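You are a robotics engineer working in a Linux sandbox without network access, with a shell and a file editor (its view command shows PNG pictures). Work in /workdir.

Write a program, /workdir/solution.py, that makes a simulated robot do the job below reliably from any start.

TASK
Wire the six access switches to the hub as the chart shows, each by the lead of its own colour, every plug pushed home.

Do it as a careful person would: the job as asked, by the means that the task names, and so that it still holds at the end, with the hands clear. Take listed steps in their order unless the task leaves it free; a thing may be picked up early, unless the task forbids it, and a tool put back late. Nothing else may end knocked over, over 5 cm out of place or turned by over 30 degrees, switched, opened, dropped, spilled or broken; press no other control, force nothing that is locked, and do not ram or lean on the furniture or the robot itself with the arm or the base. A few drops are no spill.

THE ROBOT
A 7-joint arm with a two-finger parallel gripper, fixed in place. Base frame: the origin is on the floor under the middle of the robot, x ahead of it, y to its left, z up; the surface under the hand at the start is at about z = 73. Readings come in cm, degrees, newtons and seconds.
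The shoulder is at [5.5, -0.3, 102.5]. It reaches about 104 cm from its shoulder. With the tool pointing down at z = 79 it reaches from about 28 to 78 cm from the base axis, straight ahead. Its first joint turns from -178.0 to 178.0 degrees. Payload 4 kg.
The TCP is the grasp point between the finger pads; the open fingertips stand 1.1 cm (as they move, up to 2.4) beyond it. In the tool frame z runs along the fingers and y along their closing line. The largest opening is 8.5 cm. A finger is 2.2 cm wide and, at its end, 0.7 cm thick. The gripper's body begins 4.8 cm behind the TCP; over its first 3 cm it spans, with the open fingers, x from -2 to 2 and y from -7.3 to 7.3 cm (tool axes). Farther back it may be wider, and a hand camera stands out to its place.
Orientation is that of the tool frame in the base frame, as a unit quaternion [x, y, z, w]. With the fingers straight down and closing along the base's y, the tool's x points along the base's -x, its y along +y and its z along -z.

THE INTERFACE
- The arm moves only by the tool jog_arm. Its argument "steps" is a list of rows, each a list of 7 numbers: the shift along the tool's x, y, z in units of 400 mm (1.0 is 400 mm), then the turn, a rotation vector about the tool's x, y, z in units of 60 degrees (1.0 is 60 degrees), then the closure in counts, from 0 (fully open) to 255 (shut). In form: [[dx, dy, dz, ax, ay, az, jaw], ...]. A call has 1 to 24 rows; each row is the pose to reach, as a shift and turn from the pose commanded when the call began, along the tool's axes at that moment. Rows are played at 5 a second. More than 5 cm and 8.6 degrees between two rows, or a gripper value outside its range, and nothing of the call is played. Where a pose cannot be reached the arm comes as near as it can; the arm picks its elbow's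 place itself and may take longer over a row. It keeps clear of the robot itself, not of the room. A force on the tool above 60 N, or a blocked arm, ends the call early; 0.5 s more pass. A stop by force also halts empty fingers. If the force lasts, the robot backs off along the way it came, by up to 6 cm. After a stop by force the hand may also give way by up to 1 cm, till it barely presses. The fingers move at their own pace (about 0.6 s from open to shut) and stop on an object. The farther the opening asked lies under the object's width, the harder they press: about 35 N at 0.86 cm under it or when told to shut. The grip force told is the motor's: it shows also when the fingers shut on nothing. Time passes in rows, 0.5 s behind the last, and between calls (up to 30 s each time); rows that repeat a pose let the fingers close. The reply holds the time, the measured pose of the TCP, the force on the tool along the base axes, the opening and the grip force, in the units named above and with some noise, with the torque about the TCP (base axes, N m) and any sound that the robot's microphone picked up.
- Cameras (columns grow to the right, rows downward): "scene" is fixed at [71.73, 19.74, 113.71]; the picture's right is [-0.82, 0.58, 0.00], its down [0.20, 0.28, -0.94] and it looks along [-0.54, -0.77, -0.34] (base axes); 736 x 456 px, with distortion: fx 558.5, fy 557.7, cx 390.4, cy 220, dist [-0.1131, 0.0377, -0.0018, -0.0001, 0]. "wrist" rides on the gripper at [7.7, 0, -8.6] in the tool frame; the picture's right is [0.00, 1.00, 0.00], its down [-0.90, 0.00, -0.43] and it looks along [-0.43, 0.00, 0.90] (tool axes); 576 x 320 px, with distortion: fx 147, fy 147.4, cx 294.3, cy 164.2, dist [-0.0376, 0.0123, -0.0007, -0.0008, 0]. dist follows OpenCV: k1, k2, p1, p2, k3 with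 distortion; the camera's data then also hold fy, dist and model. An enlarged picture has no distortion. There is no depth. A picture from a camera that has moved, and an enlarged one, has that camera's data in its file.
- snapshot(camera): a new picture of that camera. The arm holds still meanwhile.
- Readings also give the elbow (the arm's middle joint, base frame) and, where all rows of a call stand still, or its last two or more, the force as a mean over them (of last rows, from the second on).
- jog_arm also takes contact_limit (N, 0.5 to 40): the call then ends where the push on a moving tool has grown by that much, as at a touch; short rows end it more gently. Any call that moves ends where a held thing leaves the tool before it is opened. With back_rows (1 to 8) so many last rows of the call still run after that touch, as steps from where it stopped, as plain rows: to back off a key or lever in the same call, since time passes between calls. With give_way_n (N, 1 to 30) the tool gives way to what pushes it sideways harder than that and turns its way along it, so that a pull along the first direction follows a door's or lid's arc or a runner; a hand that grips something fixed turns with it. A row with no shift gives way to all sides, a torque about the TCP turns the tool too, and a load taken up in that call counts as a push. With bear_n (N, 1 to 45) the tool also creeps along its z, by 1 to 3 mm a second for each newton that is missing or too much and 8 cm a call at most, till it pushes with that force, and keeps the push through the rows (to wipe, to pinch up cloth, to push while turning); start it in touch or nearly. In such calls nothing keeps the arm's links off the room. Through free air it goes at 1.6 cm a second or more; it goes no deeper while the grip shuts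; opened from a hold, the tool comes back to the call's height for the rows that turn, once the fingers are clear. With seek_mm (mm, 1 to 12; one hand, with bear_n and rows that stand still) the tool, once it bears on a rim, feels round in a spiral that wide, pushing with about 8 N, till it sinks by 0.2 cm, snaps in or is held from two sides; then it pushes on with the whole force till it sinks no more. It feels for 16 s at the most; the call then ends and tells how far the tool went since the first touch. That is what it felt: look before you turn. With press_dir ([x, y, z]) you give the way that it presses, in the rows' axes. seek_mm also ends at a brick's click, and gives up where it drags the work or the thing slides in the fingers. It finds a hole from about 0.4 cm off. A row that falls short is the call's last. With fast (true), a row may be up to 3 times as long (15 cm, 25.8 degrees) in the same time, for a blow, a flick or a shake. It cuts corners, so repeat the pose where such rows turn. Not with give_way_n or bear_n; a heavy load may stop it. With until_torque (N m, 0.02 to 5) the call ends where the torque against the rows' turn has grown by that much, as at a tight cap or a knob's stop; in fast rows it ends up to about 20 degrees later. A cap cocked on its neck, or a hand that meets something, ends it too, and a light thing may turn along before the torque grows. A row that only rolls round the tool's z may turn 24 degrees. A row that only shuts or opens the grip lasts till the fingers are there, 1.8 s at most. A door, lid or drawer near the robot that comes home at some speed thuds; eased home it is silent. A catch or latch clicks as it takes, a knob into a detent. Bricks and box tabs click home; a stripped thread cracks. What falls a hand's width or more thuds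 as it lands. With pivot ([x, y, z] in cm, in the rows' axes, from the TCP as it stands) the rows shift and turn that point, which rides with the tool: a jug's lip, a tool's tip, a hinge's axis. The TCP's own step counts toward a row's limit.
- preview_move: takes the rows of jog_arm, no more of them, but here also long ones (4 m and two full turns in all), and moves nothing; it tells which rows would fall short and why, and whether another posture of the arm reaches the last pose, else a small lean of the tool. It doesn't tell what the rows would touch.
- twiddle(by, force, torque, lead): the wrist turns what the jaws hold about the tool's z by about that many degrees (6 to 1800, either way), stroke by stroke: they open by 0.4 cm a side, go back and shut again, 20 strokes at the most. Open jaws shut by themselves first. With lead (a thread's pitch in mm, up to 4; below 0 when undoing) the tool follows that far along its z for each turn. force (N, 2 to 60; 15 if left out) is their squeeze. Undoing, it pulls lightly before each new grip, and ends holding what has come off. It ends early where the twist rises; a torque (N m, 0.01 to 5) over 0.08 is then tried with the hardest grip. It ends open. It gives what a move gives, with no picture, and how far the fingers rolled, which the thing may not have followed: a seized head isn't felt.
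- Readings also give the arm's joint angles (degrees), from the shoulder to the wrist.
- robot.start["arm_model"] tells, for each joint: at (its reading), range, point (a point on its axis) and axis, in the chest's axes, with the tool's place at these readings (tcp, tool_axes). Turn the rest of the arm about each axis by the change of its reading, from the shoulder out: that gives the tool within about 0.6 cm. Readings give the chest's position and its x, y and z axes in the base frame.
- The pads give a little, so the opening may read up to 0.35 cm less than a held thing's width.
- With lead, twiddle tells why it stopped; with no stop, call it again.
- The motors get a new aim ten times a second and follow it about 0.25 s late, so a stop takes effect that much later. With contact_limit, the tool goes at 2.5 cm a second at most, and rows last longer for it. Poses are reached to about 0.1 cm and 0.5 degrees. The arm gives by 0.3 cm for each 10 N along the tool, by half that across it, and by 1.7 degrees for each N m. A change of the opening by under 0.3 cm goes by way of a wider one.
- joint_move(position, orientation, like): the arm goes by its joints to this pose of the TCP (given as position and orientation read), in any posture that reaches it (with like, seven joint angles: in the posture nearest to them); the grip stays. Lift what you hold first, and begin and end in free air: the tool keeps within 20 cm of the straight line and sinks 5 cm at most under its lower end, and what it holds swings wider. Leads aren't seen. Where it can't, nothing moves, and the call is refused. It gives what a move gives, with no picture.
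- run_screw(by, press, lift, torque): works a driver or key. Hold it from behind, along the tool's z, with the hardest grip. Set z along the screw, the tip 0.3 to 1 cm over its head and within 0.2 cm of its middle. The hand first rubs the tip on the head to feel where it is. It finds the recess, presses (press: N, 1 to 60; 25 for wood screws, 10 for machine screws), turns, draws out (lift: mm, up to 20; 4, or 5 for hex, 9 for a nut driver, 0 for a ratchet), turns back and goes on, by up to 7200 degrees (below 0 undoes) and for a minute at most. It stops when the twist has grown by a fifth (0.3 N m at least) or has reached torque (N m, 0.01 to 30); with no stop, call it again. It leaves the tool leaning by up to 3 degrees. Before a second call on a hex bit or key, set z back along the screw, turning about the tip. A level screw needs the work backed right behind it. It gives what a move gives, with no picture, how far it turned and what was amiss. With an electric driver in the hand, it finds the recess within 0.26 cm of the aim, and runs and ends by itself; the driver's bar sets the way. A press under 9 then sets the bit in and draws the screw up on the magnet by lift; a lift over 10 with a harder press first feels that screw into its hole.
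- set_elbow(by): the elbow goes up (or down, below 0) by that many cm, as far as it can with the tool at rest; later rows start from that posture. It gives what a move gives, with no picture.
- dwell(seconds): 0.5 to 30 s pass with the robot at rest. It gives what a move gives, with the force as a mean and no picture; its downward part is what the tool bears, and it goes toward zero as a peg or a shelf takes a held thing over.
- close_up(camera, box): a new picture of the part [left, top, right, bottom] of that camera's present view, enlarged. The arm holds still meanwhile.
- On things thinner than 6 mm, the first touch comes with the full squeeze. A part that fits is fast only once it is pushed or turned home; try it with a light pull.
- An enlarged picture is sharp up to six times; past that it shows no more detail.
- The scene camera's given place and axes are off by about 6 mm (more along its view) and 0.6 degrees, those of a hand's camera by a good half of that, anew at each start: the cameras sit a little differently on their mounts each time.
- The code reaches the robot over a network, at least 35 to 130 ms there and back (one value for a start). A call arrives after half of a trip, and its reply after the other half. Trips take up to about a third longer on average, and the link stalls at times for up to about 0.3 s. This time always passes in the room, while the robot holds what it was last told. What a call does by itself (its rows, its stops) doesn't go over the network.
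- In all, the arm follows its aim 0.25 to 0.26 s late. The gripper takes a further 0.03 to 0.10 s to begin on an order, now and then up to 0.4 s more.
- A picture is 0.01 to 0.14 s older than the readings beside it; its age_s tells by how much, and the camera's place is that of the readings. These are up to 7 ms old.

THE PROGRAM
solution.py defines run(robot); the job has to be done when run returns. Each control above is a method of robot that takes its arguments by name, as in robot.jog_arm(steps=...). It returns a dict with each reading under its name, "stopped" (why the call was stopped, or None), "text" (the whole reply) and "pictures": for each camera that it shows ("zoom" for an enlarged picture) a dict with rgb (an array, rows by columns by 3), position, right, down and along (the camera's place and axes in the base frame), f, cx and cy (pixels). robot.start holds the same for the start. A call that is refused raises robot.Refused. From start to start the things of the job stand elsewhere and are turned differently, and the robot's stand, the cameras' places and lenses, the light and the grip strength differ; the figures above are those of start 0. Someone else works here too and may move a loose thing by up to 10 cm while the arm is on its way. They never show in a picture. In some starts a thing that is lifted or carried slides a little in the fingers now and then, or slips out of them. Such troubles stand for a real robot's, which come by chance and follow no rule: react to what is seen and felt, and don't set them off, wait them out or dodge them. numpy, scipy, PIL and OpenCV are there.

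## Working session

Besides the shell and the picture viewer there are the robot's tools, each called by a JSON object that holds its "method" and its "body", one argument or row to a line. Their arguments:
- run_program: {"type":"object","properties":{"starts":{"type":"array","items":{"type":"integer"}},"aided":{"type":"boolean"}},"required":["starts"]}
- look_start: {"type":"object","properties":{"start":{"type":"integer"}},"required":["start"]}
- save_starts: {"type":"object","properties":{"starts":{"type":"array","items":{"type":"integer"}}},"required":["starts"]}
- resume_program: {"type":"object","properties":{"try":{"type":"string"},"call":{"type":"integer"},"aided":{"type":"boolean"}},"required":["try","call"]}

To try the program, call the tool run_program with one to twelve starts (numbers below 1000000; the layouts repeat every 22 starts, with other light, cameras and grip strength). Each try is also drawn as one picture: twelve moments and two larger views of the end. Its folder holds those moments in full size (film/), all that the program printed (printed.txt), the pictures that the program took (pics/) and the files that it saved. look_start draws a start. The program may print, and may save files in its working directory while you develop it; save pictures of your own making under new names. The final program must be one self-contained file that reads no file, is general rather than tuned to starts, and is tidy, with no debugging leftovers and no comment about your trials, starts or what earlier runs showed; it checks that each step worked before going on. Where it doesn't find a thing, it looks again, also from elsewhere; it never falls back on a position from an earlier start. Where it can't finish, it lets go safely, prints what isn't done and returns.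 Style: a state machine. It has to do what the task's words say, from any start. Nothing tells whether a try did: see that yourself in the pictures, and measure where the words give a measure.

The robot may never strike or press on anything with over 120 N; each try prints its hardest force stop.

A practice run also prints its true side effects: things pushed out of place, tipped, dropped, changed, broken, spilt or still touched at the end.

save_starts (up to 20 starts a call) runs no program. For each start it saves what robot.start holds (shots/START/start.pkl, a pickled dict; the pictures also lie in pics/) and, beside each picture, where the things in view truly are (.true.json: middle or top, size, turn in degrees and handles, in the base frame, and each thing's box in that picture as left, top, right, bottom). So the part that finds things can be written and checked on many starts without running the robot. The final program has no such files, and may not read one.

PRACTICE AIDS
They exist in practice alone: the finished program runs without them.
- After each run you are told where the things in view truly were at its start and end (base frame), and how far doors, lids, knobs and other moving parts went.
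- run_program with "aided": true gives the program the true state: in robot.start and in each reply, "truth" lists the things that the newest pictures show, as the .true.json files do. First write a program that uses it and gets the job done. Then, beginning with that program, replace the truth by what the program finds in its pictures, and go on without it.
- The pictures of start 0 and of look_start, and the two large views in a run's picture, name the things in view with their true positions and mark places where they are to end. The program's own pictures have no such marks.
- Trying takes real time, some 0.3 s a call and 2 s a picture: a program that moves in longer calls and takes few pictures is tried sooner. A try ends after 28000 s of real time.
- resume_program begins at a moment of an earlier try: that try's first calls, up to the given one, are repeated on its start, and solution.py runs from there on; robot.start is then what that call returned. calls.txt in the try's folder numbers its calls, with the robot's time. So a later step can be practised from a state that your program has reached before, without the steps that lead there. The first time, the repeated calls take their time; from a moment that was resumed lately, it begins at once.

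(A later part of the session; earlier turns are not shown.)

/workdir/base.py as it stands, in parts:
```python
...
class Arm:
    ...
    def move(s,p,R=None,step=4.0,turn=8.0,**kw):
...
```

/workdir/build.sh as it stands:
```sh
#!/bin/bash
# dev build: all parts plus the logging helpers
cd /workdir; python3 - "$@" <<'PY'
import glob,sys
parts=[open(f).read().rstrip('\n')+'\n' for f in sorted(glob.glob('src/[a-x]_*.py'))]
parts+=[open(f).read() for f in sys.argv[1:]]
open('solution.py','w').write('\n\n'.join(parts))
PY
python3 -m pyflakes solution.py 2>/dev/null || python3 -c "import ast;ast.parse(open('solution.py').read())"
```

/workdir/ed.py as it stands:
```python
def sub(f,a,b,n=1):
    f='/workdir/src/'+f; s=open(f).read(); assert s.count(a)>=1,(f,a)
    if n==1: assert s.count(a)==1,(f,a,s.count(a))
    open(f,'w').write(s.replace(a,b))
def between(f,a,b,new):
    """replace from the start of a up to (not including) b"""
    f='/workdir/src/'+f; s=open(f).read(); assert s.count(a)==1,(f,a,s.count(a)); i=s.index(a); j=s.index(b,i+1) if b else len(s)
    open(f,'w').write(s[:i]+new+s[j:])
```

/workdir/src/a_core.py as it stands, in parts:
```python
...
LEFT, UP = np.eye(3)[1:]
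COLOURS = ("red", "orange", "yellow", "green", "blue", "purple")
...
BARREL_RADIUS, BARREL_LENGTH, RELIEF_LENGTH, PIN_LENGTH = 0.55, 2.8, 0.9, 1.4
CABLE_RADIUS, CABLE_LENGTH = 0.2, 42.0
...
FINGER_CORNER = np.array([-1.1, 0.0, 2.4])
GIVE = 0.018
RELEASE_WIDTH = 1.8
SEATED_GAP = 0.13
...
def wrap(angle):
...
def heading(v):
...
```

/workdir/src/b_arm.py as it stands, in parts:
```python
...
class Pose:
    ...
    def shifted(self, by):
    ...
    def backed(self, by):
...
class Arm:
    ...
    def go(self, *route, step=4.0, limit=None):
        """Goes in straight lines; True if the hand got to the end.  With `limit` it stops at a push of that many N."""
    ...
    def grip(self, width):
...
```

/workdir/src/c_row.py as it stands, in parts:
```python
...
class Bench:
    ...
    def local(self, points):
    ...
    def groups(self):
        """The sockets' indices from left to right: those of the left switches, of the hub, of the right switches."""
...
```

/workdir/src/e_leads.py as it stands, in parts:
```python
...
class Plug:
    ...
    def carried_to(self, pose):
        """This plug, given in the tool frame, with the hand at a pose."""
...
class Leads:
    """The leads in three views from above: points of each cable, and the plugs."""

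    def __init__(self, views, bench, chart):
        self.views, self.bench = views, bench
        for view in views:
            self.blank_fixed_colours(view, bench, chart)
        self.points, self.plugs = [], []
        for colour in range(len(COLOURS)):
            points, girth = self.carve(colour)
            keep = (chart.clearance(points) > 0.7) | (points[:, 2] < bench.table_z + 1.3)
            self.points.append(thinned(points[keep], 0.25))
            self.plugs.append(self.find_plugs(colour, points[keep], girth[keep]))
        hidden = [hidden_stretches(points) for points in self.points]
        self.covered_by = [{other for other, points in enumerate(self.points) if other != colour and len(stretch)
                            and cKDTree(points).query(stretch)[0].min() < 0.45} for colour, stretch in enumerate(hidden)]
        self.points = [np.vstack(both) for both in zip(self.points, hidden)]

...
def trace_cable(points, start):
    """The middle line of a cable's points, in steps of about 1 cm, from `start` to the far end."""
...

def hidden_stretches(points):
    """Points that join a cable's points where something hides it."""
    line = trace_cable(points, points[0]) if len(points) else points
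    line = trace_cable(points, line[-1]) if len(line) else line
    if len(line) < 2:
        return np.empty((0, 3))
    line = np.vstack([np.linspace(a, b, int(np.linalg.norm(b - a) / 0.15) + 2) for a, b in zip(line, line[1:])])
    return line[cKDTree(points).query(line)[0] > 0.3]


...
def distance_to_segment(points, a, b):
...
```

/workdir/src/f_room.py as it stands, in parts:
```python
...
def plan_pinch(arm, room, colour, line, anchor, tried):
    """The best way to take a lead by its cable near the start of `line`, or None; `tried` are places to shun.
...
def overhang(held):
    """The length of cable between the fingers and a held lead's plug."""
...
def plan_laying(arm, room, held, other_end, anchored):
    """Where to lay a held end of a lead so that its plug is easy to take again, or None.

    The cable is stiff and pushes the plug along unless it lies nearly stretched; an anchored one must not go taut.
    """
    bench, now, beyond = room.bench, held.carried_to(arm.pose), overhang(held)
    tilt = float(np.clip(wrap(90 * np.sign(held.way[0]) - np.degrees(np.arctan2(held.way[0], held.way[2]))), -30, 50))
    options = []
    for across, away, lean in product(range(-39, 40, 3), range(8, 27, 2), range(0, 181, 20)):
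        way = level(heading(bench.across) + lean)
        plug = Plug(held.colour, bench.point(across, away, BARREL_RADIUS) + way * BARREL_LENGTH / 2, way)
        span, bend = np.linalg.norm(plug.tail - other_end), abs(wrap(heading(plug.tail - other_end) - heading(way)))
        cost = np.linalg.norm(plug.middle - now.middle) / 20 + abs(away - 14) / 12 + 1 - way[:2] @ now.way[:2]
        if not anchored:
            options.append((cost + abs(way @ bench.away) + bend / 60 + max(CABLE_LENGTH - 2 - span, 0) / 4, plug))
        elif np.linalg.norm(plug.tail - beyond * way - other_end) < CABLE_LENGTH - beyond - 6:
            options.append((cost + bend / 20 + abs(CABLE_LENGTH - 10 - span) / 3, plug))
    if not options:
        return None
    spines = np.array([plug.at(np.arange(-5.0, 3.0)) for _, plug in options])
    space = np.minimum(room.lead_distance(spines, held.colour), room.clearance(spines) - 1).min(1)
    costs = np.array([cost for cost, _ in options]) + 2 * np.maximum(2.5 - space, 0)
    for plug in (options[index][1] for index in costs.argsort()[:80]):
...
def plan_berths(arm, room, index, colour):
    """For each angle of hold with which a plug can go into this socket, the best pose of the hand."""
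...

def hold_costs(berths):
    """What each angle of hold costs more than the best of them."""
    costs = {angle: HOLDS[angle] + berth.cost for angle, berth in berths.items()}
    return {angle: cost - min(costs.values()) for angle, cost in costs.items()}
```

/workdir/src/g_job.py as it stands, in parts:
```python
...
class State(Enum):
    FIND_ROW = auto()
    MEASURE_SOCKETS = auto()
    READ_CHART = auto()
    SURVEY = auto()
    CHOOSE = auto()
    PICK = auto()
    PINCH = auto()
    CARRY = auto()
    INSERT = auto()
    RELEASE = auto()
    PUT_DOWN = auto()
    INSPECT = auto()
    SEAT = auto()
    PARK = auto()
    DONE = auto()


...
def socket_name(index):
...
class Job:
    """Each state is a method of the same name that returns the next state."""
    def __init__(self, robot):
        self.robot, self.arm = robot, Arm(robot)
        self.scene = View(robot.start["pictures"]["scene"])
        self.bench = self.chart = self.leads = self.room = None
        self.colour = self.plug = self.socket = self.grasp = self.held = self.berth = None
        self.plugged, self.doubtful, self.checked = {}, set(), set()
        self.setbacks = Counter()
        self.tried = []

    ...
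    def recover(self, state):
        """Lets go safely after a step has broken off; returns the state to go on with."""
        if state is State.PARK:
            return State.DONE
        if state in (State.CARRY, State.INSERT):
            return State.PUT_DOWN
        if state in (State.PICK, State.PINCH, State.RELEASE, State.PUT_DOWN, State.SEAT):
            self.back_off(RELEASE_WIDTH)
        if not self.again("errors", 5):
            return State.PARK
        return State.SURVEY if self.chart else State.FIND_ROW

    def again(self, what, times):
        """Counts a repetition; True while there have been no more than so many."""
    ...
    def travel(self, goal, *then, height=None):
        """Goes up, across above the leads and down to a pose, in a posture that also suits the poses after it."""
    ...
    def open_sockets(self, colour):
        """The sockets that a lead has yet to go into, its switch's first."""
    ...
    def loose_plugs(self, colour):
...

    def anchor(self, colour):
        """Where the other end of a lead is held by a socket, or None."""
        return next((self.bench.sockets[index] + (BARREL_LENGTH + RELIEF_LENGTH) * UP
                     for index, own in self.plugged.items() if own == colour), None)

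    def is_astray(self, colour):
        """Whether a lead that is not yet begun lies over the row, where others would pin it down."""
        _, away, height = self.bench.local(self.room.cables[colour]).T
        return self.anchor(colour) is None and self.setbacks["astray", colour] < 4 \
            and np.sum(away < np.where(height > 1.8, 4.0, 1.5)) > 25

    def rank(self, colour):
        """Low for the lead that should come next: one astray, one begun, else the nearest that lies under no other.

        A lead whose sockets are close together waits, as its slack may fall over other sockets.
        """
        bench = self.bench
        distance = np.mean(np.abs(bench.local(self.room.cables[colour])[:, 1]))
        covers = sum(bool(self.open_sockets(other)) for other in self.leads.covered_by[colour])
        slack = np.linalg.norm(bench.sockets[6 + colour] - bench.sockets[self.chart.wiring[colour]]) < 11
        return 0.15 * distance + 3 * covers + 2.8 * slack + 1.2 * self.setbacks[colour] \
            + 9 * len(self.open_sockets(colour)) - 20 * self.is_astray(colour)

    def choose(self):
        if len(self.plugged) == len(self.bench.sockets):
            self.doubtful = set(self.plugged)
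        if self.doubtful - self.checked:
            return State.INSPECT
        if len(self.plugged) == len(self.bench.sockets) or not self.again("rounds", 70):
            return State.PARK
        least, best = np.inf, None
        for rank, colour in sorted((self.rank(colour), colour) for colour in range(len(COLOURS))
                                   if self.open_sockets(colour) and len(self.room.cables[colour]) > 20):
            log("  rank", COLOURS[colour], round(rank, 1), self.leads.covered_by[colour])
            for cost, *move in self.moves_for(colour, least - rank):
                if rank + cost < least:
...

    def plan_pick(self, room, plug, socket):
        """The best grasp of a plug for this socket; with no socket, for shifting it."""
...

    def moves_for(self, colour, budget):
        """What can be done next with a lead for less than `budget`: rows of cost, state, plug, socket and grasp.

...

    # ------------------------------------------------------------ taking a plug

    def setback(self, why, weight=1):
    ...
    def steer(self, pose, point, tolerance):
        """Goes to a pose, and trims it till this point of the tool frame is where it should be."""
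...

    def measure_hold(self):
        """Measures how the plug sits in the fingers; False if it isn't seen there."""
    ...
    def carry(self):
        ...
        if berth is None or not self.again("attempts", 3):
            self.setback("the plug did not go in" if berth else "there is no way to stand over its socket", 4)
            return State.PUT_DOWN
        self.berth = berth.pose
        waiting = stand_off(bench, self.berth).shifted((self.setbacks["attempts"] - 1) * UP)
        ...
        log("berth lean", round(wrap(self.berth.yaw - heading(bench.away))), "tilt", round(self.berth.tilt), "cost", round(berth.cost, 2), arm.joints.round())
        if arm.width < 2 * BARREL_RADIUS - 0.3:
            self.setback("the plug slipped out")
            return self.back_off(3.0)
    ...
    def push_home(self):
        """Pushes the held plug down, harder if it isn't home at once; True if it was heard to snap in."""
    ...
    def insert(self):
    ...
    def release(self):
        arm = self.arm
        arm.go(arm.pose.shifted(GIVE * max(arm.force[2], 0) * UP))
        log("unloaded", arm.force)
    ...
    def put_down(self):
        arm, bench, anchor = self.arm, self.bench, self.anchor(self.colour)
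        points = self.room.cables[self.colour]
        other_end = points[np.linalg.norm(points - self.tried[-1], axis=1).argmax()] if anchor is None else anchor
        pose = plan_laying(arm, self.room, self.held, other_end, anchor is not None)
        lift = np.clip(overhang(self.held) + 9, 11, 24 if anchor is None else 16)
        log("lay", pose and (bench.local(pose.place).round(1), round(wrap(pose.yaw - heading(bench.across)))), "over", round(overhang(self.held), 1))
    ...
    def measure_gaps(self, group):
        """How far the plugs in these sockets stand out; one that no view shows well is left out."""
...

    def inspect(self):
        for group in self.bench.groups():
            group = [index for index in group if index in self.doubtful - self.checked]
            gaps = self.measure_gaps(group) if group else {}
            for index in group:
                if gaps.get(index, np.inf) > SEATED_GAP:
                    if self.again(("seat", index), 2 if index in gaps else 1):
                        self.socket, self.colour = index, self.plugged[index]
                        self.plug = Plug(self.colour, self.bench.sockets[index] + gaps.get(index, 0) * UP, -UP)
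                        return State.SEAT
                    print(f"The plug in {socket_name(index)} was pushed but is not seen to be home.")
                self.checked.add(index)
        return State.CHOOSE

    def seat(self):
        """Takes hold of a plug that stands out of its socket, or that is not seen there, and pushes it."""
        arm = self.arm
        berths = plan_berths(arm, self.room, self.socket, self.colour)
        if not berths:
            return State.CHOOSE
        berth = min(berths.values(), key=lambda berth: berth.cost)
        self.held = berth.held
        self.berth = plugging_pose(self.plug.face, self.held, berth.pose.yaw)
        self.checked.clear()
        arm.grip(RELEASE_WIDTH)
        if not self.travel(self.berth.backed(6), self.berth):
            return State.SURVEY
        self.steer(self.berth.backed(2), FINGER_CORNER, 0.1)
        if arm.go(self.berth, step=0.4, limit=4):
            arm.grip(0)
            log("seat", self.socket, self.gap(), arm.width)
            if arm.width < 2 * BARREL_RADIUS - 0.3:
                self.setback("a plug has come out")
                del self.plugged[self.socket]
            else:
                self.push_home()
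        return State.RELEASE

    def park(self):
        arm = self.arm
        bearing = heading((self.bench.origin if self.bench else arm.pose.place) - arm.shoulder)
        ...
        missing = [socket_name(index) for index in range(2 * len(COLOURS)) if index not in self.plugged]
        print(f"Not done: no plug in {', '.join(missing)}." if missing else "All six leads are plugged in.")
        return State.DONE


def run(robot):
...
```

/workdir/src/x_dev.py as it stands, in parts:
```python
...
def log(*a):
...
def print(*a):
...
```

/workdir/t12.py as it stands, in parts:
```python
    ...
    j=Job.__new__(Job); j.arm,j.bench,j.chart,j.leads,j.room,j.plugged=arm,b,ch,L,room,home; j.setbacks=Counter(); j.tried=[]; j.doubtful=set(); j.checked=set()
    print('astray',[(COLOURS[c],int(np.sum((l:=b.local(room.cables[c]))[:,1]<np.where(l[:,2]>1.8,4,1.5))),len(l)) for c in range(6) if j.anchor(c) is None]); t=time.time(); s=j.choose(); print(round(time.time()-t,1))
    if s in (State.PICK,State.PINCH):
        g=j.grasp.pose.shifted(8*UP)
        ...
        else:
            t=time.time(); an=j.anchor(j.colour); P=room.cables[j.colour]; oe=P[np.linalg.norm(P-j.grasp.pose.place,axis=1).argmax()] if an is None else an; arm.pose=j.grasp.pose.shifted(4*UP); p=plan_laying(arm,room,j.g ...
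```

View /workdir/v/a.png

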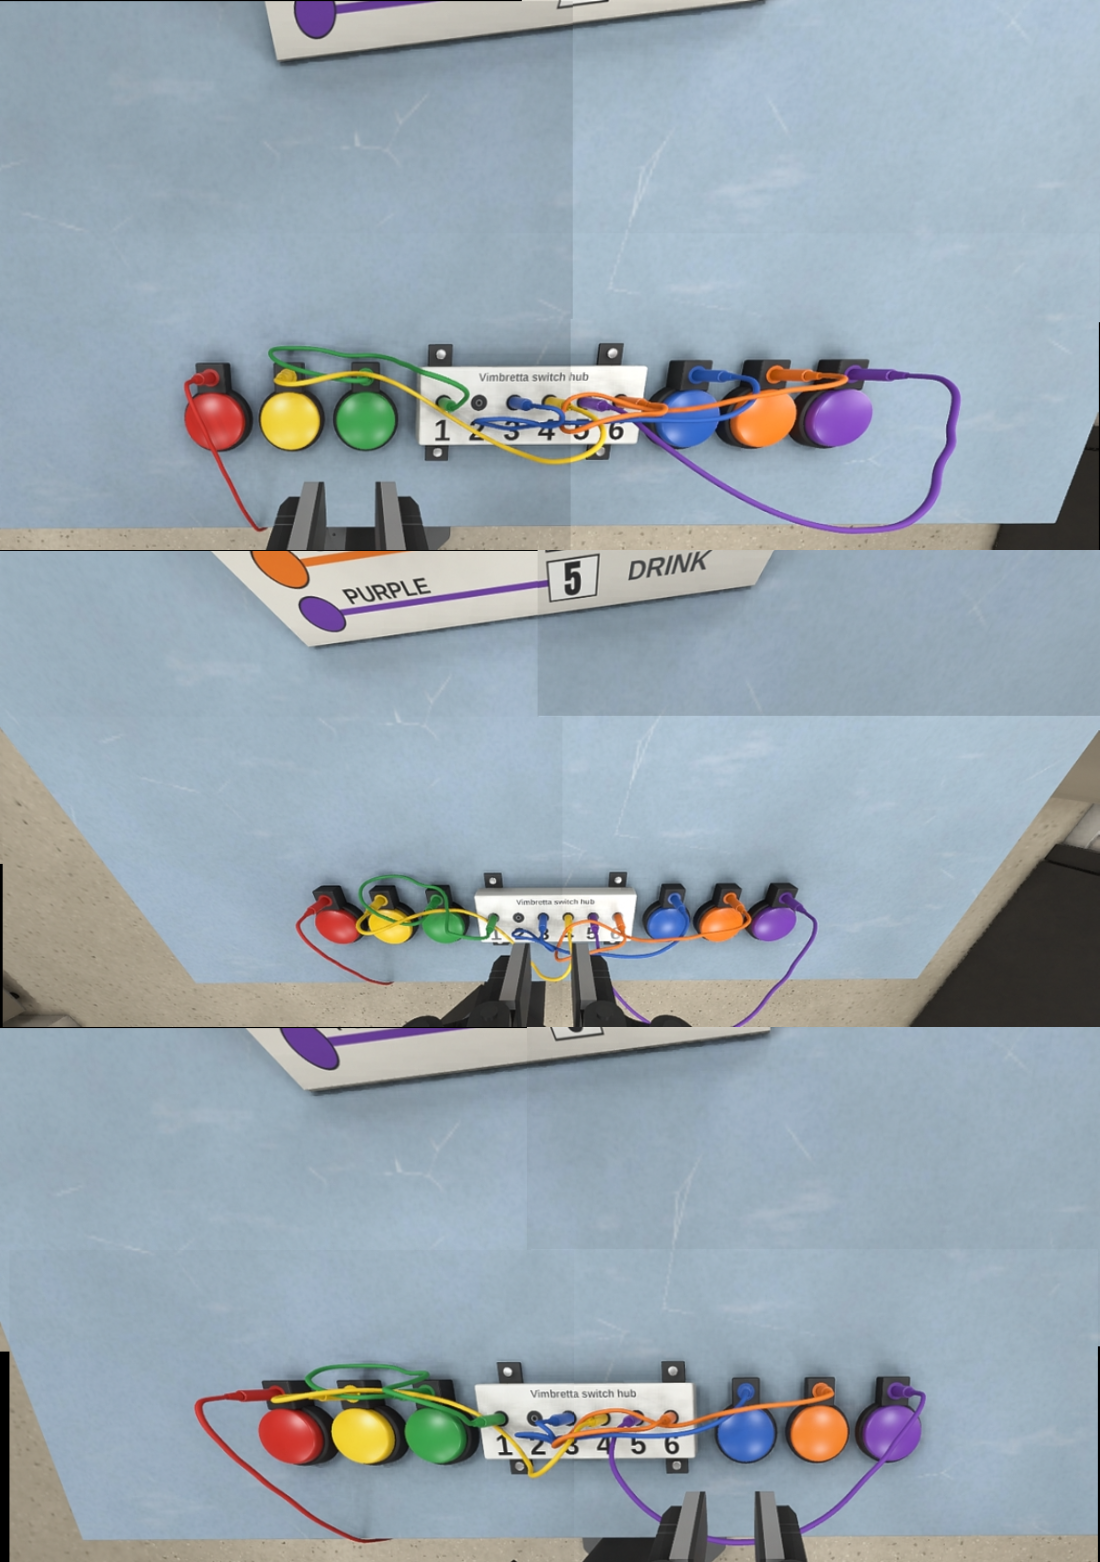

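```bash
cd /workdir && python3 - <<'E'
from ed import *
sub('a_core.py','GIVE = 0.018\n','GIVE_PER_NEWTON = 0.018\n')
sub('g_job.py','GIVE * max','GIVE_PER_NEWTON * max')
sub('e_leads.py','''    """The leads in three views from above: points of each cable, and the plugs."""''','''    """The leads in three views from above: for each its points, its middle line, its plugs and what lies on it."""''')
sub('e_leads.py','''        hidden = [hidden_stretches(points) for points in self.points]
''','''        self.lines = [whole_line(points) for points in self.points]
        hidden = [hidden_stretches(points, line) for points, line in zip(self.points, self.lines)]
''')
sub('e_leads.py','''def hidden_stretches(points):
    """Points that join a cable's points where something hides it."""
    line = trace_cable(points, points[0]) if len(points) else points
    line = trace_cable(points, line[-1]) if len(line) else line
''','''def whole_line(points):
    """The middle line of a cable from end to end."""
    line = trace_cable(points, np.median(points, 0)) if len(points) else points
    return trace_cable(points, line[-1]) if len(line) else line


def hidden_stretches(points, line):
    """Points that join a cable's points where something hides it."""
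''')
sub('f_room.py','''    The cable is stiff and pushes the plug along unless it lies nearly stretched; an anchored one must not go taut.
    """
    bench, now, beyond = room.bench, held.carried_to(arm.pose), overhang(held)
''','''    The cable is stiff and pushes the plug along unless it lies nearly stretched; an anchored one must not go taut.
    A free end that is not behind the row is dragged there.
    """
    bench, now, beyond = room.bench, held.carried_to(arm.pose), overhang(held)
    stretch = CABLE_LENGTH + (20 if bench.local(other_end)[1] < 2 else 0)
''')
sub('f_room.py','max(CABLE_LENGTH - 2 - span, 0) / 4','max(stretch - span, 0) / 4')
sub('f_room.py','''def hold_costs(berths):''','''def best_berth(arm, room, index, colour):
    """The best way to take hold of the plug that stands in a socket, or None."""
    return min(plan_berths(arm, room, index, colour).values(), key=lambda berth: berth.cost, default=None)


def hold_costs(berths):''')
sub('g_job.py','''    SEAT = auto()
''','''    SEAT = auto()
    UNPLUG = auto()
''')
sub('g_job.py','''        self.plugged, self.doubtful, self.checked = {}, set(), set()
''','''        self.plugged, self.doubtful, self.checked, self.unproven = {}, set(), set(), set()
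''')
sub('g_job.py','State.PUT_DOWN, State.SEAT):','State.PUT_DOWN, State.SEAT, State.UNPLUG):')
between('g_job.py','    def anchor(self, colour):','    def rank(self, colour):','''    def anchor(self, colour):
        """Where the other end of a lead is held by a socket, or None."""
        return next((self.bench.sockets[index] + (BARREL_LENGTH + RELIEF_LENGTH) * UP
                     for index, own in self.plugged.items() if own == colour), None)

    def is_astray(self, colour):
        """Whether a lead that is not yet begun lies over the row, where others would pin it down."""
        _, away, height = self.bench.local(self.leads.lines[colour]).T
        return self.anchor(colour) is None and self.setbacks["astray", colour] < 4 \\
            and np.sum(away < np.where(height > 1.8, 4.0, 1.5)) > 1

    def blocker(self, socket):
        """The hub socket of another lead whose cable lies on this socket, or None."""
        mouth = self.bench.sockets[socket] + CABLE_RADIUS * UP
        return next((index for index, own in self.plugged.items()
                     if index < 6 and self.room.trees[own].query(mouth)[0] < 0.7), None)

''')
between('g_job.py','    def moves_for(self, colour, budget):','    # ------------------------------------------------------------ taking a plug','''    def options_for(self, colour):
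        """What might be done next with a lead, the likeliest first: rows of penalty, state, plug and socket.

        The end towards its switch goes first, since the other way round the cable curls about the hub's plug.  An end
        that can't be taken for plugging is shifted, and so is a lead that is astray.  The last resort is to pull a
        plug out again.
        """
        sockets, outward = self.open_sockets(colour), self.outward(colour)
        plugs = sorted(self.loose_plugs(colour)[:len(sockets)], key=lambda plug: -plug.middle @ outward)
        if len(plugs) < len(sockets) and plugs and (plugs[0].middle - self.room.cables[colour].mean(0)) @ outward < 0:
            plugs.insert(0, None)
        first, second = [*plugs, None, None][:2]
        shifts = [(2.5, State.PICK, first, None), (3, State.PINCH, first, None)]
        if self.is_astray(colour):
            return [*shifts, (7, State.PICK, second, None)]
        if self.setbacks["refused", sockets[0]] and self.blocker(sockets[0]) is not None:
            return [(0, State.UNPLUG, None, self.blocker(sockets[0])), (4, State.PICK, first, sockets[0])]
        return [(0, State.PICK, first, sockets[0]), *shifts, (8, State.PICK, second, sockets[-1]),
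                *((9, State.UNPLUG, None, index) for index, own in self.plugged.items() if own == colour)]

    def outward(self, colour):
        """The direction in which the end of a lead lies that is to be taken first."""
        bench = self.bench
        return -bench.away if self.is_astray(colour) else np.sign(bench.local(bench.sockets[6 + colour])[0]) * bench.across

    def moves_for(self, colour, budget):
        """The options for a lead that can be carried out for less than `budget`: cost, state, plug, socket, grasp."""
        arm, room, moves = self.arm, self.room, []
        for penalty, state, plug, socket in self.options_for(colour):
            if penalty >= min([budget, *(move[0] for move in moves)]):
                break
            if state is State.UNPLUG:
                grasp = self.setbacks["unplug", socket] < 2 and best_berth(arm, room, socket, self.plugged[socket])
            elif state is State.PINCH:
                grasp = plan_pinch(arm, room, colour, self.cable_from(colour, plug), self.anchor(colour), self.tried)
            else:
                grasp = plug and self.plan_pick(room, plug, socket)
                penalty += 1.5 * sum(np.linalg.norm(plug.middle - place) < 1 for place in self.tried) if grasp else 0
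            log("  move", COLOURS[colour], penalty, state.name, plug and state is State.PICK and (self.bench.local(plug.middle).round(1), round(wrap(heading(plug.way) - heading(self.bench.across))), round(plug.pitch)), grasp and (round(float(grasp.width), 1), round(float(grasp.cost), 2), round(float(overhang(grasp.held)), 1)))
            if grasp:
                moves.append((penalty + grasp.cost, state, plug, socket, grasp))
        return moves

    def cable_from(self, colour, plug):
        """The line of a lead's cable from this plug on; with no plug, from the end that is to be taken next."""
        points, line, anchor = self.room.cables[colour], self.leads.lines[colour], self.anchor(colour)
        if plug:
            return trace_cable(points[distance_to_segment(points, plug.face, plug.tail) > 1.0], plug.tail)
        if anchor is not None:
            return trace_cable(points, anchor)[::-1]
        return line if (line[0] - line[-1]) @ self.outward(colour) > 0 else line[::-1]

''')
sub('g_job.py','if self.open_sockets(colour) and len(self.room.cables[colour]) > 20):','if self.open_sockets(colour) and len(self.leads.lines[colour]) > 2):')
sub('g_job.py','''else "there is no way to stand over its socket", 4)
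''','''else "there is no way to stand over its socket", 4)
            self.setbacks["refused", self.socket] += 1
''')
sub('g_job.py','''        points = self.room.cables[self.colour]
        other_end = points[np.linalg.norm(points - self.tried[-1], axis=1).argmax()] if anchor is None else anchor
        pose = plan_laying(arm, self.room, self.held, other_end, anchor is not None)
''','''        ends = self.leads.lines[self.colour][[0, -1]] if anchor is None else [anchor]
        other_end = max(ends, key=lambda end: np.linalg.norm(end - self.tried[-1]))
        pose = plan_laying(arm, self.room, self.held, other_end, anchor is not None)
''')
between('g_job.py','    def inspect(self):','    def park(self):','''    def inspect(self):
        for group in self.bench.groups():
            group = [index for index in group if index in self.doubtful - self.checked]
            gaps = self.measure_gaps(group) if group else {}
            for index in group:
                self.unproven.discard(index)
                if gaps.get(index, np.inf) > SEATED_GAP:
                    self.socket, self.colour = index, self.plugged[index]
                    self.grasp = best_berth(self.arm, self.room, index, self.colour)
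                    if self.grasp and self.again(("seat", index), 2 if index in gaps else 1):
                        self.grasp.pose = self.grasp.pose.shifted(gaps.get(index, 0) * UP)
                        return State.SEAT
                    self.unproven.add(index)
                self.checked.add(index)
        return State.CHOOSE

    def take_standing(self):
        """Shuts the fingers on the plug that stands in the socket; False if they don't get there or find none."""
        arm, self.held, self.berth = self.arm, self.grasp.held, self.grasp.pose
        self.checked.clear()
        arm.grip(RELEASE_WIDTH)
        if not self.travel(self.berth.backed(6), self.berth):
            return False
        self.steer(self.berth.backed(2), FINGER_CORNER, 0.1)
        if not arm.go(self.berth, step=0.4, limit=6):
            log("seat stopped", (arm.pose.place - self.berth.place).round(2), arm.force)
            return False
        arm.grip(0)
        log("seat", self.socket, arm.width)
        if not self.holds_plug():
            self.setback("a plug has come out")
            del self.plugged[self.socket]
        return self.holds_plug()

    def seat(self):
        """Pushes on a plug that stands out of its socket or is not seen there."""
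        if self.take_standing():
            self.push_home()
        return State.RELEASE

    def unplug(self):
        """Pulls a plug out again, to free its own lead or the socket of another, which then comes first."""
        arm, colour = self.arm, self.plugged[self.socket]
        self.setbacks["unplug", self.socket] += 1
        self.setbacks[colour] = self.setbacks[self.colour] + 4 * (colour != self.colour)
        self.colour = colour
        if not self.take_standing():
            return State.RELEASE
        arm.go(arm.pose.shifted(3 * UP), step=0.3)
        log("unplugged", arm.width, arm.force)
        if not self.holds_plug():
            self.setback("the fingers slipped off the plug")
            return State.RELEASE
        self.measure_hold()
        del self.plugged[self.socket]
        self.tried.append(self.bench.sockets[self.socket])
        return State.PUT_DOWN

''')
sub('g_job.py','''        if arm.width < 2 * BARREL_RADIUS - 0.3:
            self.setback("the plug slipped out")''','''        if not self.holds_plug():
            self.setback("the plug slipped out")''')
sub('g_job.py','''    def measure_hold(self):''','''    def holds_plug(self):
        return self.arm.width > 2 * BARREL_RADIUS - 0.3

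    def measure_hold(self):''')
sub('g_job.py','''        print(f"Not done: no plug in {', '.join(missing)}." if missing else "All six leads are plugged in.")
''','''        print(f"Not done: no plug in {', '.join(missing)}." if missing else "All six leads are plugged in.")
        for index in self.unproven & set(self.plugged):
            print(f"The plug in {socket_name(index)} is not seen to be home.")
''')
s=open('t12.py').read()
s=s.replace("P=room.cables[j.colour]; oe=P[np.linalg.norm(P-j.grasp.pose.place,axis=1).argmax()] if an is None else an;","oe=max(L.lines[j.colour][[0,-1]] if an is None else [an],key=lambda e:np.linalg.norm(e-j.grasp.pose.place));")
s=s.replace("[(COLOURS[c],int(np.sum((l:=b.local(room.cables[c]))[:,1]<np.where(l[:,2]>1.8,4,1.5))),len(l)) for c in range(6) if j.anchor(c) is None]","[COLOURS[c] for c in range(6) if j.is_astray(c)],[len(l) for l in L.lines]")
s=s.replace("    if s in (State.PICK,State.PINCH):","    if s is State.UNPLUG: del j.plugged[j.socket]; j.socket=None\n    if s in (State.PICK,State.PINCH,State.UNPLUG):")
open('t12.py','w').write(s)
E
./build.sh; python3 t12.py 016_start15:1 016_start15:25 016_start5:1 016_start15:32 016_start15:16 016_start5:16 2>&1 | cut -c1-220 | grep -v "^     "
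```

```text
== 016_start15:1 leads 2.1 {'red': ['orange', 'purple'], 'orange': ['red'], 'blue': ['purple']}
astray ['red', 'green'] [30, 43, 43, 36, 36, 43]
  rank green 2.2 set()
  move green 2.5 PICK (array([ -3.5, -10.7,   0.9]), -93, -16) (2.3, 0.9, -2.3)
  move green 3 PINCH False (2.2, 0.21, 0.0)
  rank red 5.9 {1, 5}
  rank purple 20.3 set()
  rank yellow 21.6 set()
  rank orange 22.3 {0}
  rank blue 23.5 {5}
chosen PINCH green [-3.3 -5.8  4.1] to None cost 0.21 tilt 25
0.0
route 0.03 3 [ -28.   48.   57.  103.  -26.   72. -132.]
other [29.799 11.265  0.467] virtual [-31.4   14.     0.55] lay 0.4 (array([-26.651,  14.   ,   2.79 ]), -180.0)
== 016_start15:25 leads 1.2 {'yellow': ['orange']}
astray ['green'] [7, 11, 14, 40, 22, 7]
  rank green 2.2 set()
  move green 2.5 PICK (array([ -6.3, -10. ,   1. ]), -108, -17) (2.3, 1.11, -2.3)
  move green 3 PINCH False (3.0, 1.93, 0.0)
  rank red 9.7 set()
  rank blue 10.0 set()
chosen PICK green [ -6.3 -10.    2.8] to None cost 1.11 tilt 0
0.3
route 0.02 3 [ -44.   20.   28.  134.  -19.   29. -156.]
other [29.786 13.253  0.45 ] virtual [-16.4   14.     0.55] lay 0.3 (array([-15. ,  14. ,   2.4]), -180.0)
== 016_start5:1 leads 1.4 {'orange': ['red'], 'green': ['orange']}
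astray ['green'] [39, 36, 38, 40, 39, 39]
  rank green 5.4 {1}
  move green 2.5 PICK (array([13.2, -4.8,  1.3]), -50, -24) None
  move green 3 PINCH False (2.2, 3.45, 16.3)
  rank red 19.3 set()
  rank blue 20.8 set()
  rank purple 21.5 set()
  rank yellow 22.2 set()
  rank orange 22.9 {0}
chosen PINCH green [0.2 8.3 2.9] to None cost 3.45 tilt 25
2.3
route 0.03 3 [   2.   44.   29.   96.    3.   56. -119.]
other [-25.478  18.611   0.645] virtual [19.4  10.    0.55] lay 0.4 (array([-1.577, 10.   ,  2.79 ]), 0.0)
== 016_start15:32 leads 1.1 {'yellow': ['orange', 'green'], 'green': ['yellow']}
astray [] [6, 13, 30, 3, 6, 6]
  rank red 9.8 set()
  move red 0 PICK None None
  move red 2.5 PICK None None
  move red 3 PINCH None None
  move red 8 PICK None None
  move red 9 UNPLUG None (1.8, 0.0, -2.2)
chosen UNPLUG red [-31.    4.2   5.5] to 6 cost 0.0 tilt 33
0.0
route 0.04 5 [-31.  50.  -0.  73.  -8.  89. -12.]
other [-32.447   2.105   2.103] virtual [13.39 14.    0.55] lay 0.3 (array([10.107, 14.   ,  2.645]), 0.0)
== 016_start15:16 leads 1.3 {'orange': ['blue'], 'green': ['orange', 'yellow']}
astray ['green'] [6, 41, 46, 31, 28, 8]
  rank green 8.2 {1, 2}
  move green 2.5 PICK None None
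  move green 3 PINCH None (2.2, 2.53, 11.7)
  rank red 9.8 set()
  move red 0 PICK None None
  move red 2.5 PICK None None
  move red 3 PINCH None None
  rank blue 10.1 set()
  move blue 0.0 PICK (array([-15.4,  14.2,   0.5]), 151, 0) (2.5, 0.07, -2.3)
  rank yellow 21.5 set()
  rank orange 22.4 {4}
chosen PICK blue [-13.8  13.3   2.4] to 2 cost 0.07 tilt 50
1.7
route 0.08 9 [-108.   58.  -49.  108.  -21.   29.  110.]
berth 0.05 0
== 016_start5:16 leads 1.3 {'green': ['red', 'orange'], 'blue': ['yellow'], 'purple': ['red']}
astray [] [6, 26, 14, 22, 11, 14]
  rank green 12.4 {0, 1}
  move green 0 PICK (array([13.7, -5.1,  1. ]), -60, -20) None
  move green 2.5 PICK (array([13.7, -5.1,  1. ]), -60, -20) None
  move green 3 PINCH False None
  move green 8 PICK None None
  move green 9 UNPLUG None (1.8, 0.0, -2.2)
chosen UNPLUG green [-16.    4.2   5.6] to 9 cost 0.0 tilt 33
6.3
route 0.06 5 [-16.  42. -15.  93.  11.  80.  -3.]
other [14.351 -6.107  0.543] virtual [-40.39  14.     0.55] lay 0.3 (array([-37.107,  14.   ,   2.645]), -180.0)
```

```bash
cd /workdir && python3 - <<'E'
from ed import *
sub('g_job.py','if self.open_sockets(colour) and len(self.leads.lines[colour]) > 2):','if self.open_sockets(colour) and len(self.leads.lines[colour])):')
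E
cat > e3.py <<'E'
_options = Job.options_for
_choose = Job.choose
def choose(self):
    if len(self.plugged) >= 3: return State.PARK
    for n in (1, 2):
        if len(self.plugged) == n and not self.setbacks["forced", n]:
            self.setbacks["forced", n] = 1
            self.socket = list(self.plugged)[-1]; self.colour = self.plugged[self.socket]
            self.grasp = best_berth(self.arm, self.room, self.socket, self.colour)
            return State.UNPLUG
    return _choose(self)
Job.choose = choose
E
./build.sh e3.py; tail -5 solution.py
```

```text
            self.socket = list(self.plugged)[-1]; self.colour = self.plugged[self.socket]
            self.grasp = best_berth(self.arm, self.room, self.socket, self.colour)
            return State.UNPLUG
    return _choose(self)
Job.choose = choose
```

{"method": "run_program", "body": {
  "starts": [37,27,33]
}}

```text
start 37: the program ran to its end; ended at 91 s after 73 calls; force stops 0; side effects: none; picture: runs/017_start37/film.png
truly, at the start (base frame, cm): red lead middle [38.7, -20.3, 74.3]; red plug middle [55.7, -31.0, 73.5], turned -86.0 degrees; red plug middle [30.4, -2.2, 68.8], turned 51.0 degrees; yellow lead middle [28.1, -62.2, 73.3]; yellow plug middle [45.6, -46.7, 73.5], turned -48.0 degrees; yellow plug middle [10.5, -77.5, 73.5], turned 131.0 degrees; green lead middle [18.3, -46.2, 74.6]; green plug middle [14.5, -26.6, 73.9], turned 32.0 degrees; green plug middle [7.4, -65.0, 73.5], turned 138.0 degrees; blue lead middle [26.6, -55.4, 73.3]; blue plug middle [38.9, -36.1, 73.5], turned 156.0 degrees; blue plug middle [10.6, -72.3, 73.5], turned 90.0 degrees; orange lead middle [31.7, -38.5, 73.3]; orange plug middle [46.5, -20.4, 73.5], turned 131.0 degrees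; orange plug middle [16.9, -56.5, 73.5], turned 129.0 degrees; purple lead middle [32.7, -47.1, 73.5]
truly, at the end (base frame, cm): red lead middle [38.7, -20.3, 74.3]; red plug middle [55.7, -31.0, 73.5], turned -86.0 degrees; red plug middle [30.4, -2.2, 68.8], turned 51.0 degrees; yellow lead middle [28.1, -62.2, 73.3]; yellow plug middle [45.6, -46.7, 73.5], turned -48.0 degrees; yellow plug middle [10.5, -77.5, 73.5], turned 131.0 degrees; green lead middle [18.3, -46.2, 74.6]; green plug middle [14.5, -26.6, 73.9], turned 32.0 degrees; green plug middle [7.4, -65.0, 73.5], turned 138.0 degrees; blue lead middle [26.6, -55.4, 73.3]; blue plug middle [38.9, -36.1, 73.5], turned 156.0 degrees; blue plug middle [10.6, -72.3, 73.5], turned 90.0 degrees; orange lead middle [31.7, -38.5, 73.3]; orange plug middle [46.5, -20.4, 73.5], turned 131.0 degrees; orange plug middle [16.9, -56.5, 73.5], turned 129.0 degrees; purple lead middle [32.7, -47.1, 73.5]
The chart could not be read.
Not done: no plug in hub socket 1, hub socket 2, hub socket 3, hub socket 4, hub socket 5, hub socket 6, the red switch, the orange switch, the yellow switch, the green switch, the blue switch, the purple switch.

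start 27: the program ran to its end; ended at 617 s after 498 calls; force stops 0; side effects: none; picture: runs/017_start27/film.png
truly, at the start (base frame, cm): red lead middle [41.6, -27.8, 73.7]; red plug middle [50.7, -7.7, 73.6], turned 143.0 degrees; red plug middle [43.7, -49.8, 73.5], turned 18.0 degrees; yellow lead middle [63.1, -14.7, 73.3]; yellow plug middle [62.2, 8.6, 73.5], turned 2.0 degrees; yellow plug middle [63.8, -38.1, 73.5], turned -179.0 degrees; green lead middle [44.6, -18.3, 74.2]; green plug middle [53.5, 2.6, 73.5], turned 172.0 degrees; green plug middle [29.9, -35.4, 74.1], turned -128.0 degrees; blue lead middle [53.4, -28.0, 73.3]; blue plug middle [53.4, -4.6, 73.5], turned 169.0 degrees; blue plug middle [53.4, -51.3, 73.5], turned 9.0 degrees; orange lead middle [47.3, -18.9, 73.4]; orange plug middle [46.6, 4.1, 73.5], turned -10.0 degrees; orange plug middle [49.3, -41.9, 73.5], turned 176.0 degrees; purple lead middle [58.1, -30.4, 73.3]
truly, at the end (base frame, cm): red lead middle [41.3, -27.4, 73.4]; red plug middle [49.3, -6.7, 73.6], turned 159.0 degrees; red plug middle [43.2, -49.8, 73.6], turned 15.0 degrees; yellow lead middle [44.8, -12.7, 77.9]; yellow plug middle [37.5, 1.5, 76.2], turned -166.0 degrees; yellow plug middle [60.1, -28.3, 73.6], turned 40.0 degrees; green lead middle [47.9, -24.5, 74.0]; green plug middle [50.4, -9.1, 73.6], turned -32.0 degrees; green plug middle [41.5, -34.4, 73.6], turned -92.0 degrees; blue lead middle [51.4, -29.3, 73.7]; blue plug middle [54.4, -6.3, 73.6], turned 166.0 degrees; blue plug middle [49.2, -52.4, 73.6], turned 2.0 degrees; orange lead middle [48.6, -18.9, 73.4]; orange plug middle [46.4, 4.3, 73.6], turned 8.0 degrees; orange plug middle [49.4, -42.2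, 73.6], turned 173.0 degrees; purple lead middle [33.4, -39.0, 86.3]
Not done: no plug in hub socket 1, hub socket 2, hub socket 3, hub socket 4, hub socket 6, the red switch, the orange switch, the green switch, the blue switch.

start 33: the program ran to its end; ended at 643 s after 486 calls; force stops 0; side effects: none; picture: runs/017_start33/film.png
truly, at the start (base frame, cm): red lead middle [40.7, -46.7, 73.3]; red plug middle [57.2, -30.2, 73.5], turned 46.0 degrees; red plug middle [24.1, -63.1, 73.5], turned 123.0 degrees; yellow lead middle [45.1, -67.7, 73.3]; yellow plug middle [61.6, -51.1, 73.5], turned -44.0 degrees; yellow plug middle [28.6, -84.2, 73.5], turned 134.0 degrees; green lead middle [36.4, -52.9, 73.3]; green plug middle [52.6, -36.2, 73.5], turned -36.0 degrees; green plug middle [20.1, -69.6, 73.5], turned 122.0 degrees; blue lead middle [47.1, -56.6, 73.3]; blue plug middle [63.6, -40.1, 73.5], turned 132.0 degrees; blue plug middle [30.5, -73.0, 73.5], turned -49.0 degrees; orange lead middle [41.9, -52.9, 73.3]; orange plug middle [58.9, -36.9, 73.5], turned -7.0 degrees; orange plug middle [24.9, -69.0, 73.5], turned 128.0 degrees; purple lead middle [39.2, -65.1, 73.4]
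truly, at the end (base frame, cm): red lead middle [40.8, -33.1, 85.7]; red plug middle [54.1, -27.2, 76.2], turned 66.0 degrees; red plug middle [34.0, -43.8, 76.8], turned 56.0 degrees; yellow lead middle [45.1, -67.7, 73.3]; yellow plug middle [61.6, -51.1, 73.5], turned -44.0 degrees; yellow plug middle [28.6, -84.2, 73.5], turned 134.0 degrees; green lead middle [36.4, -52.9, 73.3]; green plug middle [52.6, -36.2, 73.6], turned 18.0 degrees; green plug middle [20.1, -69.6, 73.6], turned 102.0 degrees; blue lead middle [47.1, -56.6, 73.3]; blue plug middle [63.6, -40.1, 73.6], turned 117.0 degrees; blue plug middle [30.5, -73.0, 73.6], turned -46.0 degrees; orange lead middle [25.3, -54.7, 78.2]; orange plug middle [44.9, -46.7, 73.6], turned 115.0 degrees; orange plug middle [15.6, -65.8, 76.2], turned 26.0 degrees; purple lead middle [39.2, -65.1, 73.4]
Not done: no plug in hub socket 1, hub socket 3, hub socket 4, hub socket 5, hub socket 6, the yellow switch, the green switch, the blue switch, the purple switch.
```

```bash
cd /workdir && cat src/d_chart.py; cut -c1-200 runs/017_start37/log.txt | grep -v "^sockets\|^mount"; ls runs/017_start37/pics | tail -9; python3 mont.py runs/017_start37 2 $(ls runs/017_start37/pics/*.png | sort -t/ -k4 -n | tail -8 | sed 's#runs/017_start37/##')
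```

```text
# ---------------------------------------------------------------- the chart

class Chart:
    """The leaning card: where it stands, and which hub socket it gives each colour."""

    def __init__(self, foot, yaw, lean=CHART_LEAN):
        self.foot, self.across = np.asarray(foot, float), level(yaw)
        self.upward = turn(self.across, -lean) @ UP
        self.normal = np.cross(self.across, self.upward)
        self.wiring = None

    def point(self, across, up):
        return self.foot + np.multiply.outer(across, self.across) + np.multiply.outer(up, self.upward)

    def marks(self):
        """The middle of each row's disc and the end of its line, from the top row down."""
        heights = CHART_TOP_ROW - CHART_PITCH * np.arange(6)
        return np.stack([self.point(np.full(6, x), heights) for x in (CHART_DISC_X, CHART_LINE_END_X)], 1)

    def clearance(self, points):
        """Distance to the card, with the space behind it counted as part of it."""
        offset = np.asarray(points) - self.foot
        front = offset @ self.normal
        outside = [np.abs(offset @ self.across) - CHART_WIDTH / 2, offset @ self.upward - CHART_HEIGHT,
                   np.maximum(front, -front - 16)]
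        return np.linalg.norm(np.maximum(outside, 0), axis=0) + np.minimum(np.max(outside, 0), 0)

    def numeral_scores(self, view, row):
        """How well the numeral in a row's box matches each of 1 to 6."""
        middle = self.point(CHART_BOX_X, CHART_TOP_ROW - CHART_PITCH * row)
        sheet = Sheet(middle, self.across, -self.upward, (-1.6, 1.6), (-1.9, 1.9), 0.1)
        ink = -view.sample(sheet.grid()).astype(np.float32).mean(2)
        scores = []
        for glyph in NUMERALS:
            pattern = np.array([[mark == "#" for mark in line] for line in glyph.split()], np.float32)
            pattern = cv2.GaussianBlur(cv2.resize(pattern, None, fx=2, fy=2), (0, 0), 0.7)
            scores.append(cv2.matchTemplate(ink, pattern, cv2.TM_CCOEFF_NORMED).max())
        return scores


def chart_rows(view):
    """For each colour seen as a disc with a line to its right: the pixels of the disc and of the line's end."""
    rows = {}
    for colour in range(len(COLOURS)):
        mask = cv2.morphologyEx((view.labels == colour).astype(np.uint8), cv2.MORPH_CLOSE, np.ones((1, 7), np.uint8))
        count, parts, stats, _ = cv2.connectedComponentsWithStats(mask)
        for part in sorted(range(1, count), key=lambda k: -stats[k, cv2.CC_STAT_WIDTH])[:6]:
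            shape = (parts == part).astype(np.uint8)
            depth = cv2.distanceTransform(shape, cv2.DIST_L2, 5)
            middle = np.argwhere(depth > 0.6 * depth.max()).mean(0)[::-1]
            pixels = np.argwhere(shape)[:, ::-1]
            end = pixels[pixels[:, 0] == pixels[:, 0].max()].mean(0)
            if depth.max() > 4 and 7 < (end[0] - middle[0]) / depth.max() < 24 \
                    and middle[0] - pixels[:, 0].min() < 2.5 * depth.max() and len(pixels) < 16 * depth.max() ** 2:
                rows[colour] = (middle, end)
                break
    return rows


def read_chart(view, bench):
    """The chart as this picture shows it, or None if it can't be read for certain."""
    rows = chart_rows(view)
    if len(rows) < len(COLOURS):
        return None
    colours = sorted(rows, key=lambda colour: rows[colour][0][1])
    pixels = np.array([rows[colour] for colour in colours])

    def chart_at(x):
        return Chart([x[0], x[1], bench.table_z + CHART_FOOT], x[2], x[3])

    start = [*bench.point(0, 32)[:2], heading(bench.across), CHART_LEAN]
    fit = least_squares(lambda x: np.r_[(view.project(chart_at(x).marks()) - pixels).ravel(), x[3] - CHART_LEAN],
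                        start, loss="soft_l1")
    if np.median(np.abs(fit.fun)) > 2:
        return None
    chart = chart_at(fit.x)
    scores = np.array([chart.numeral_scores(view, row) for row in range(6)])
    numerals = linear_sum_assignment(-scores)[1]
    if scores[np.arange(6), numerals].min() < 0.6 or np.sum(scores.argmax(1) == numerals) < 5:
        return None
    chart.wiring = {colour: int(numeral) for colour, numeral in zip(colours, numerals)}
    return chart
STATE FIND_ROW t=0.0 real=0
STATE MEASURE_SOCKETS t=16.3 real=17
settle [-0.01  0.01 -0.03] [0. 0. 0.] [ 0.02 -0.01 -0.02] [-34.  20.  -0. 115.   0.  45. -11.]
settle [-0.02  0.   -0.02] [0. 0. 0.] [-0.02  0.03 -0.01] [-75.  22. -26. 121.  -9.  36.  83.]
settle [0.   0.01 0.  ] [ 0.03 -0.11 -0.  ] [-0.    0.01  0.02] [-62.  22.   0. 112.  14.  46.  88.]
settle [-0.01  0.01  0.01] [ 0.04  0.11 -0.  ] [0.04 0.01 0.  ] [-54.  30.  18.  98.  -4.  64.  28.]
settle [0.02 0.03 0.03] [-0.11  0.03 -0.  ] [0.02 0.01 0.07] [-93.  40.   1.  79.  -1.  61.  59.]
settle [ 0.   -0.02  0.  ] [ 0.11  0.05 -0.09] [ 0.   -0.01 -0.01] [-69.  31.  20. 103.  -2.  35. -33.]
settle [-0.01 -0.01  0.01] [-0.03  0.01  0.1 ] [ 0.04  0.01 -0.01] [ -16.   29.   23.  120.   29.   41. -122.]
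calib 53 0.013348672203432357 0.027710604539435284 [6, 6, 6, 6, 6, 5, 2, 3, 3, 3, 4, 3]
STATE READ_CHART t=59.6 real=49
PRINT The chart could not be read.
STATE PARK t=88.4 real=74
home []
PRINT Not done: no plug in hub socket 1, hub socket 2, hub socket 3, hub socket 4, hub socket 5, hub socket 6, the red switch, the orange switch, the yellow switch, the green switch, the blue switch, 
076_zoom.png
080_zoom.json
080_zoom.png
081_zoom.json
081_zoom.png
084_zoom.json
084_zoom.png
085_zoom.json
085_zoom.png
```

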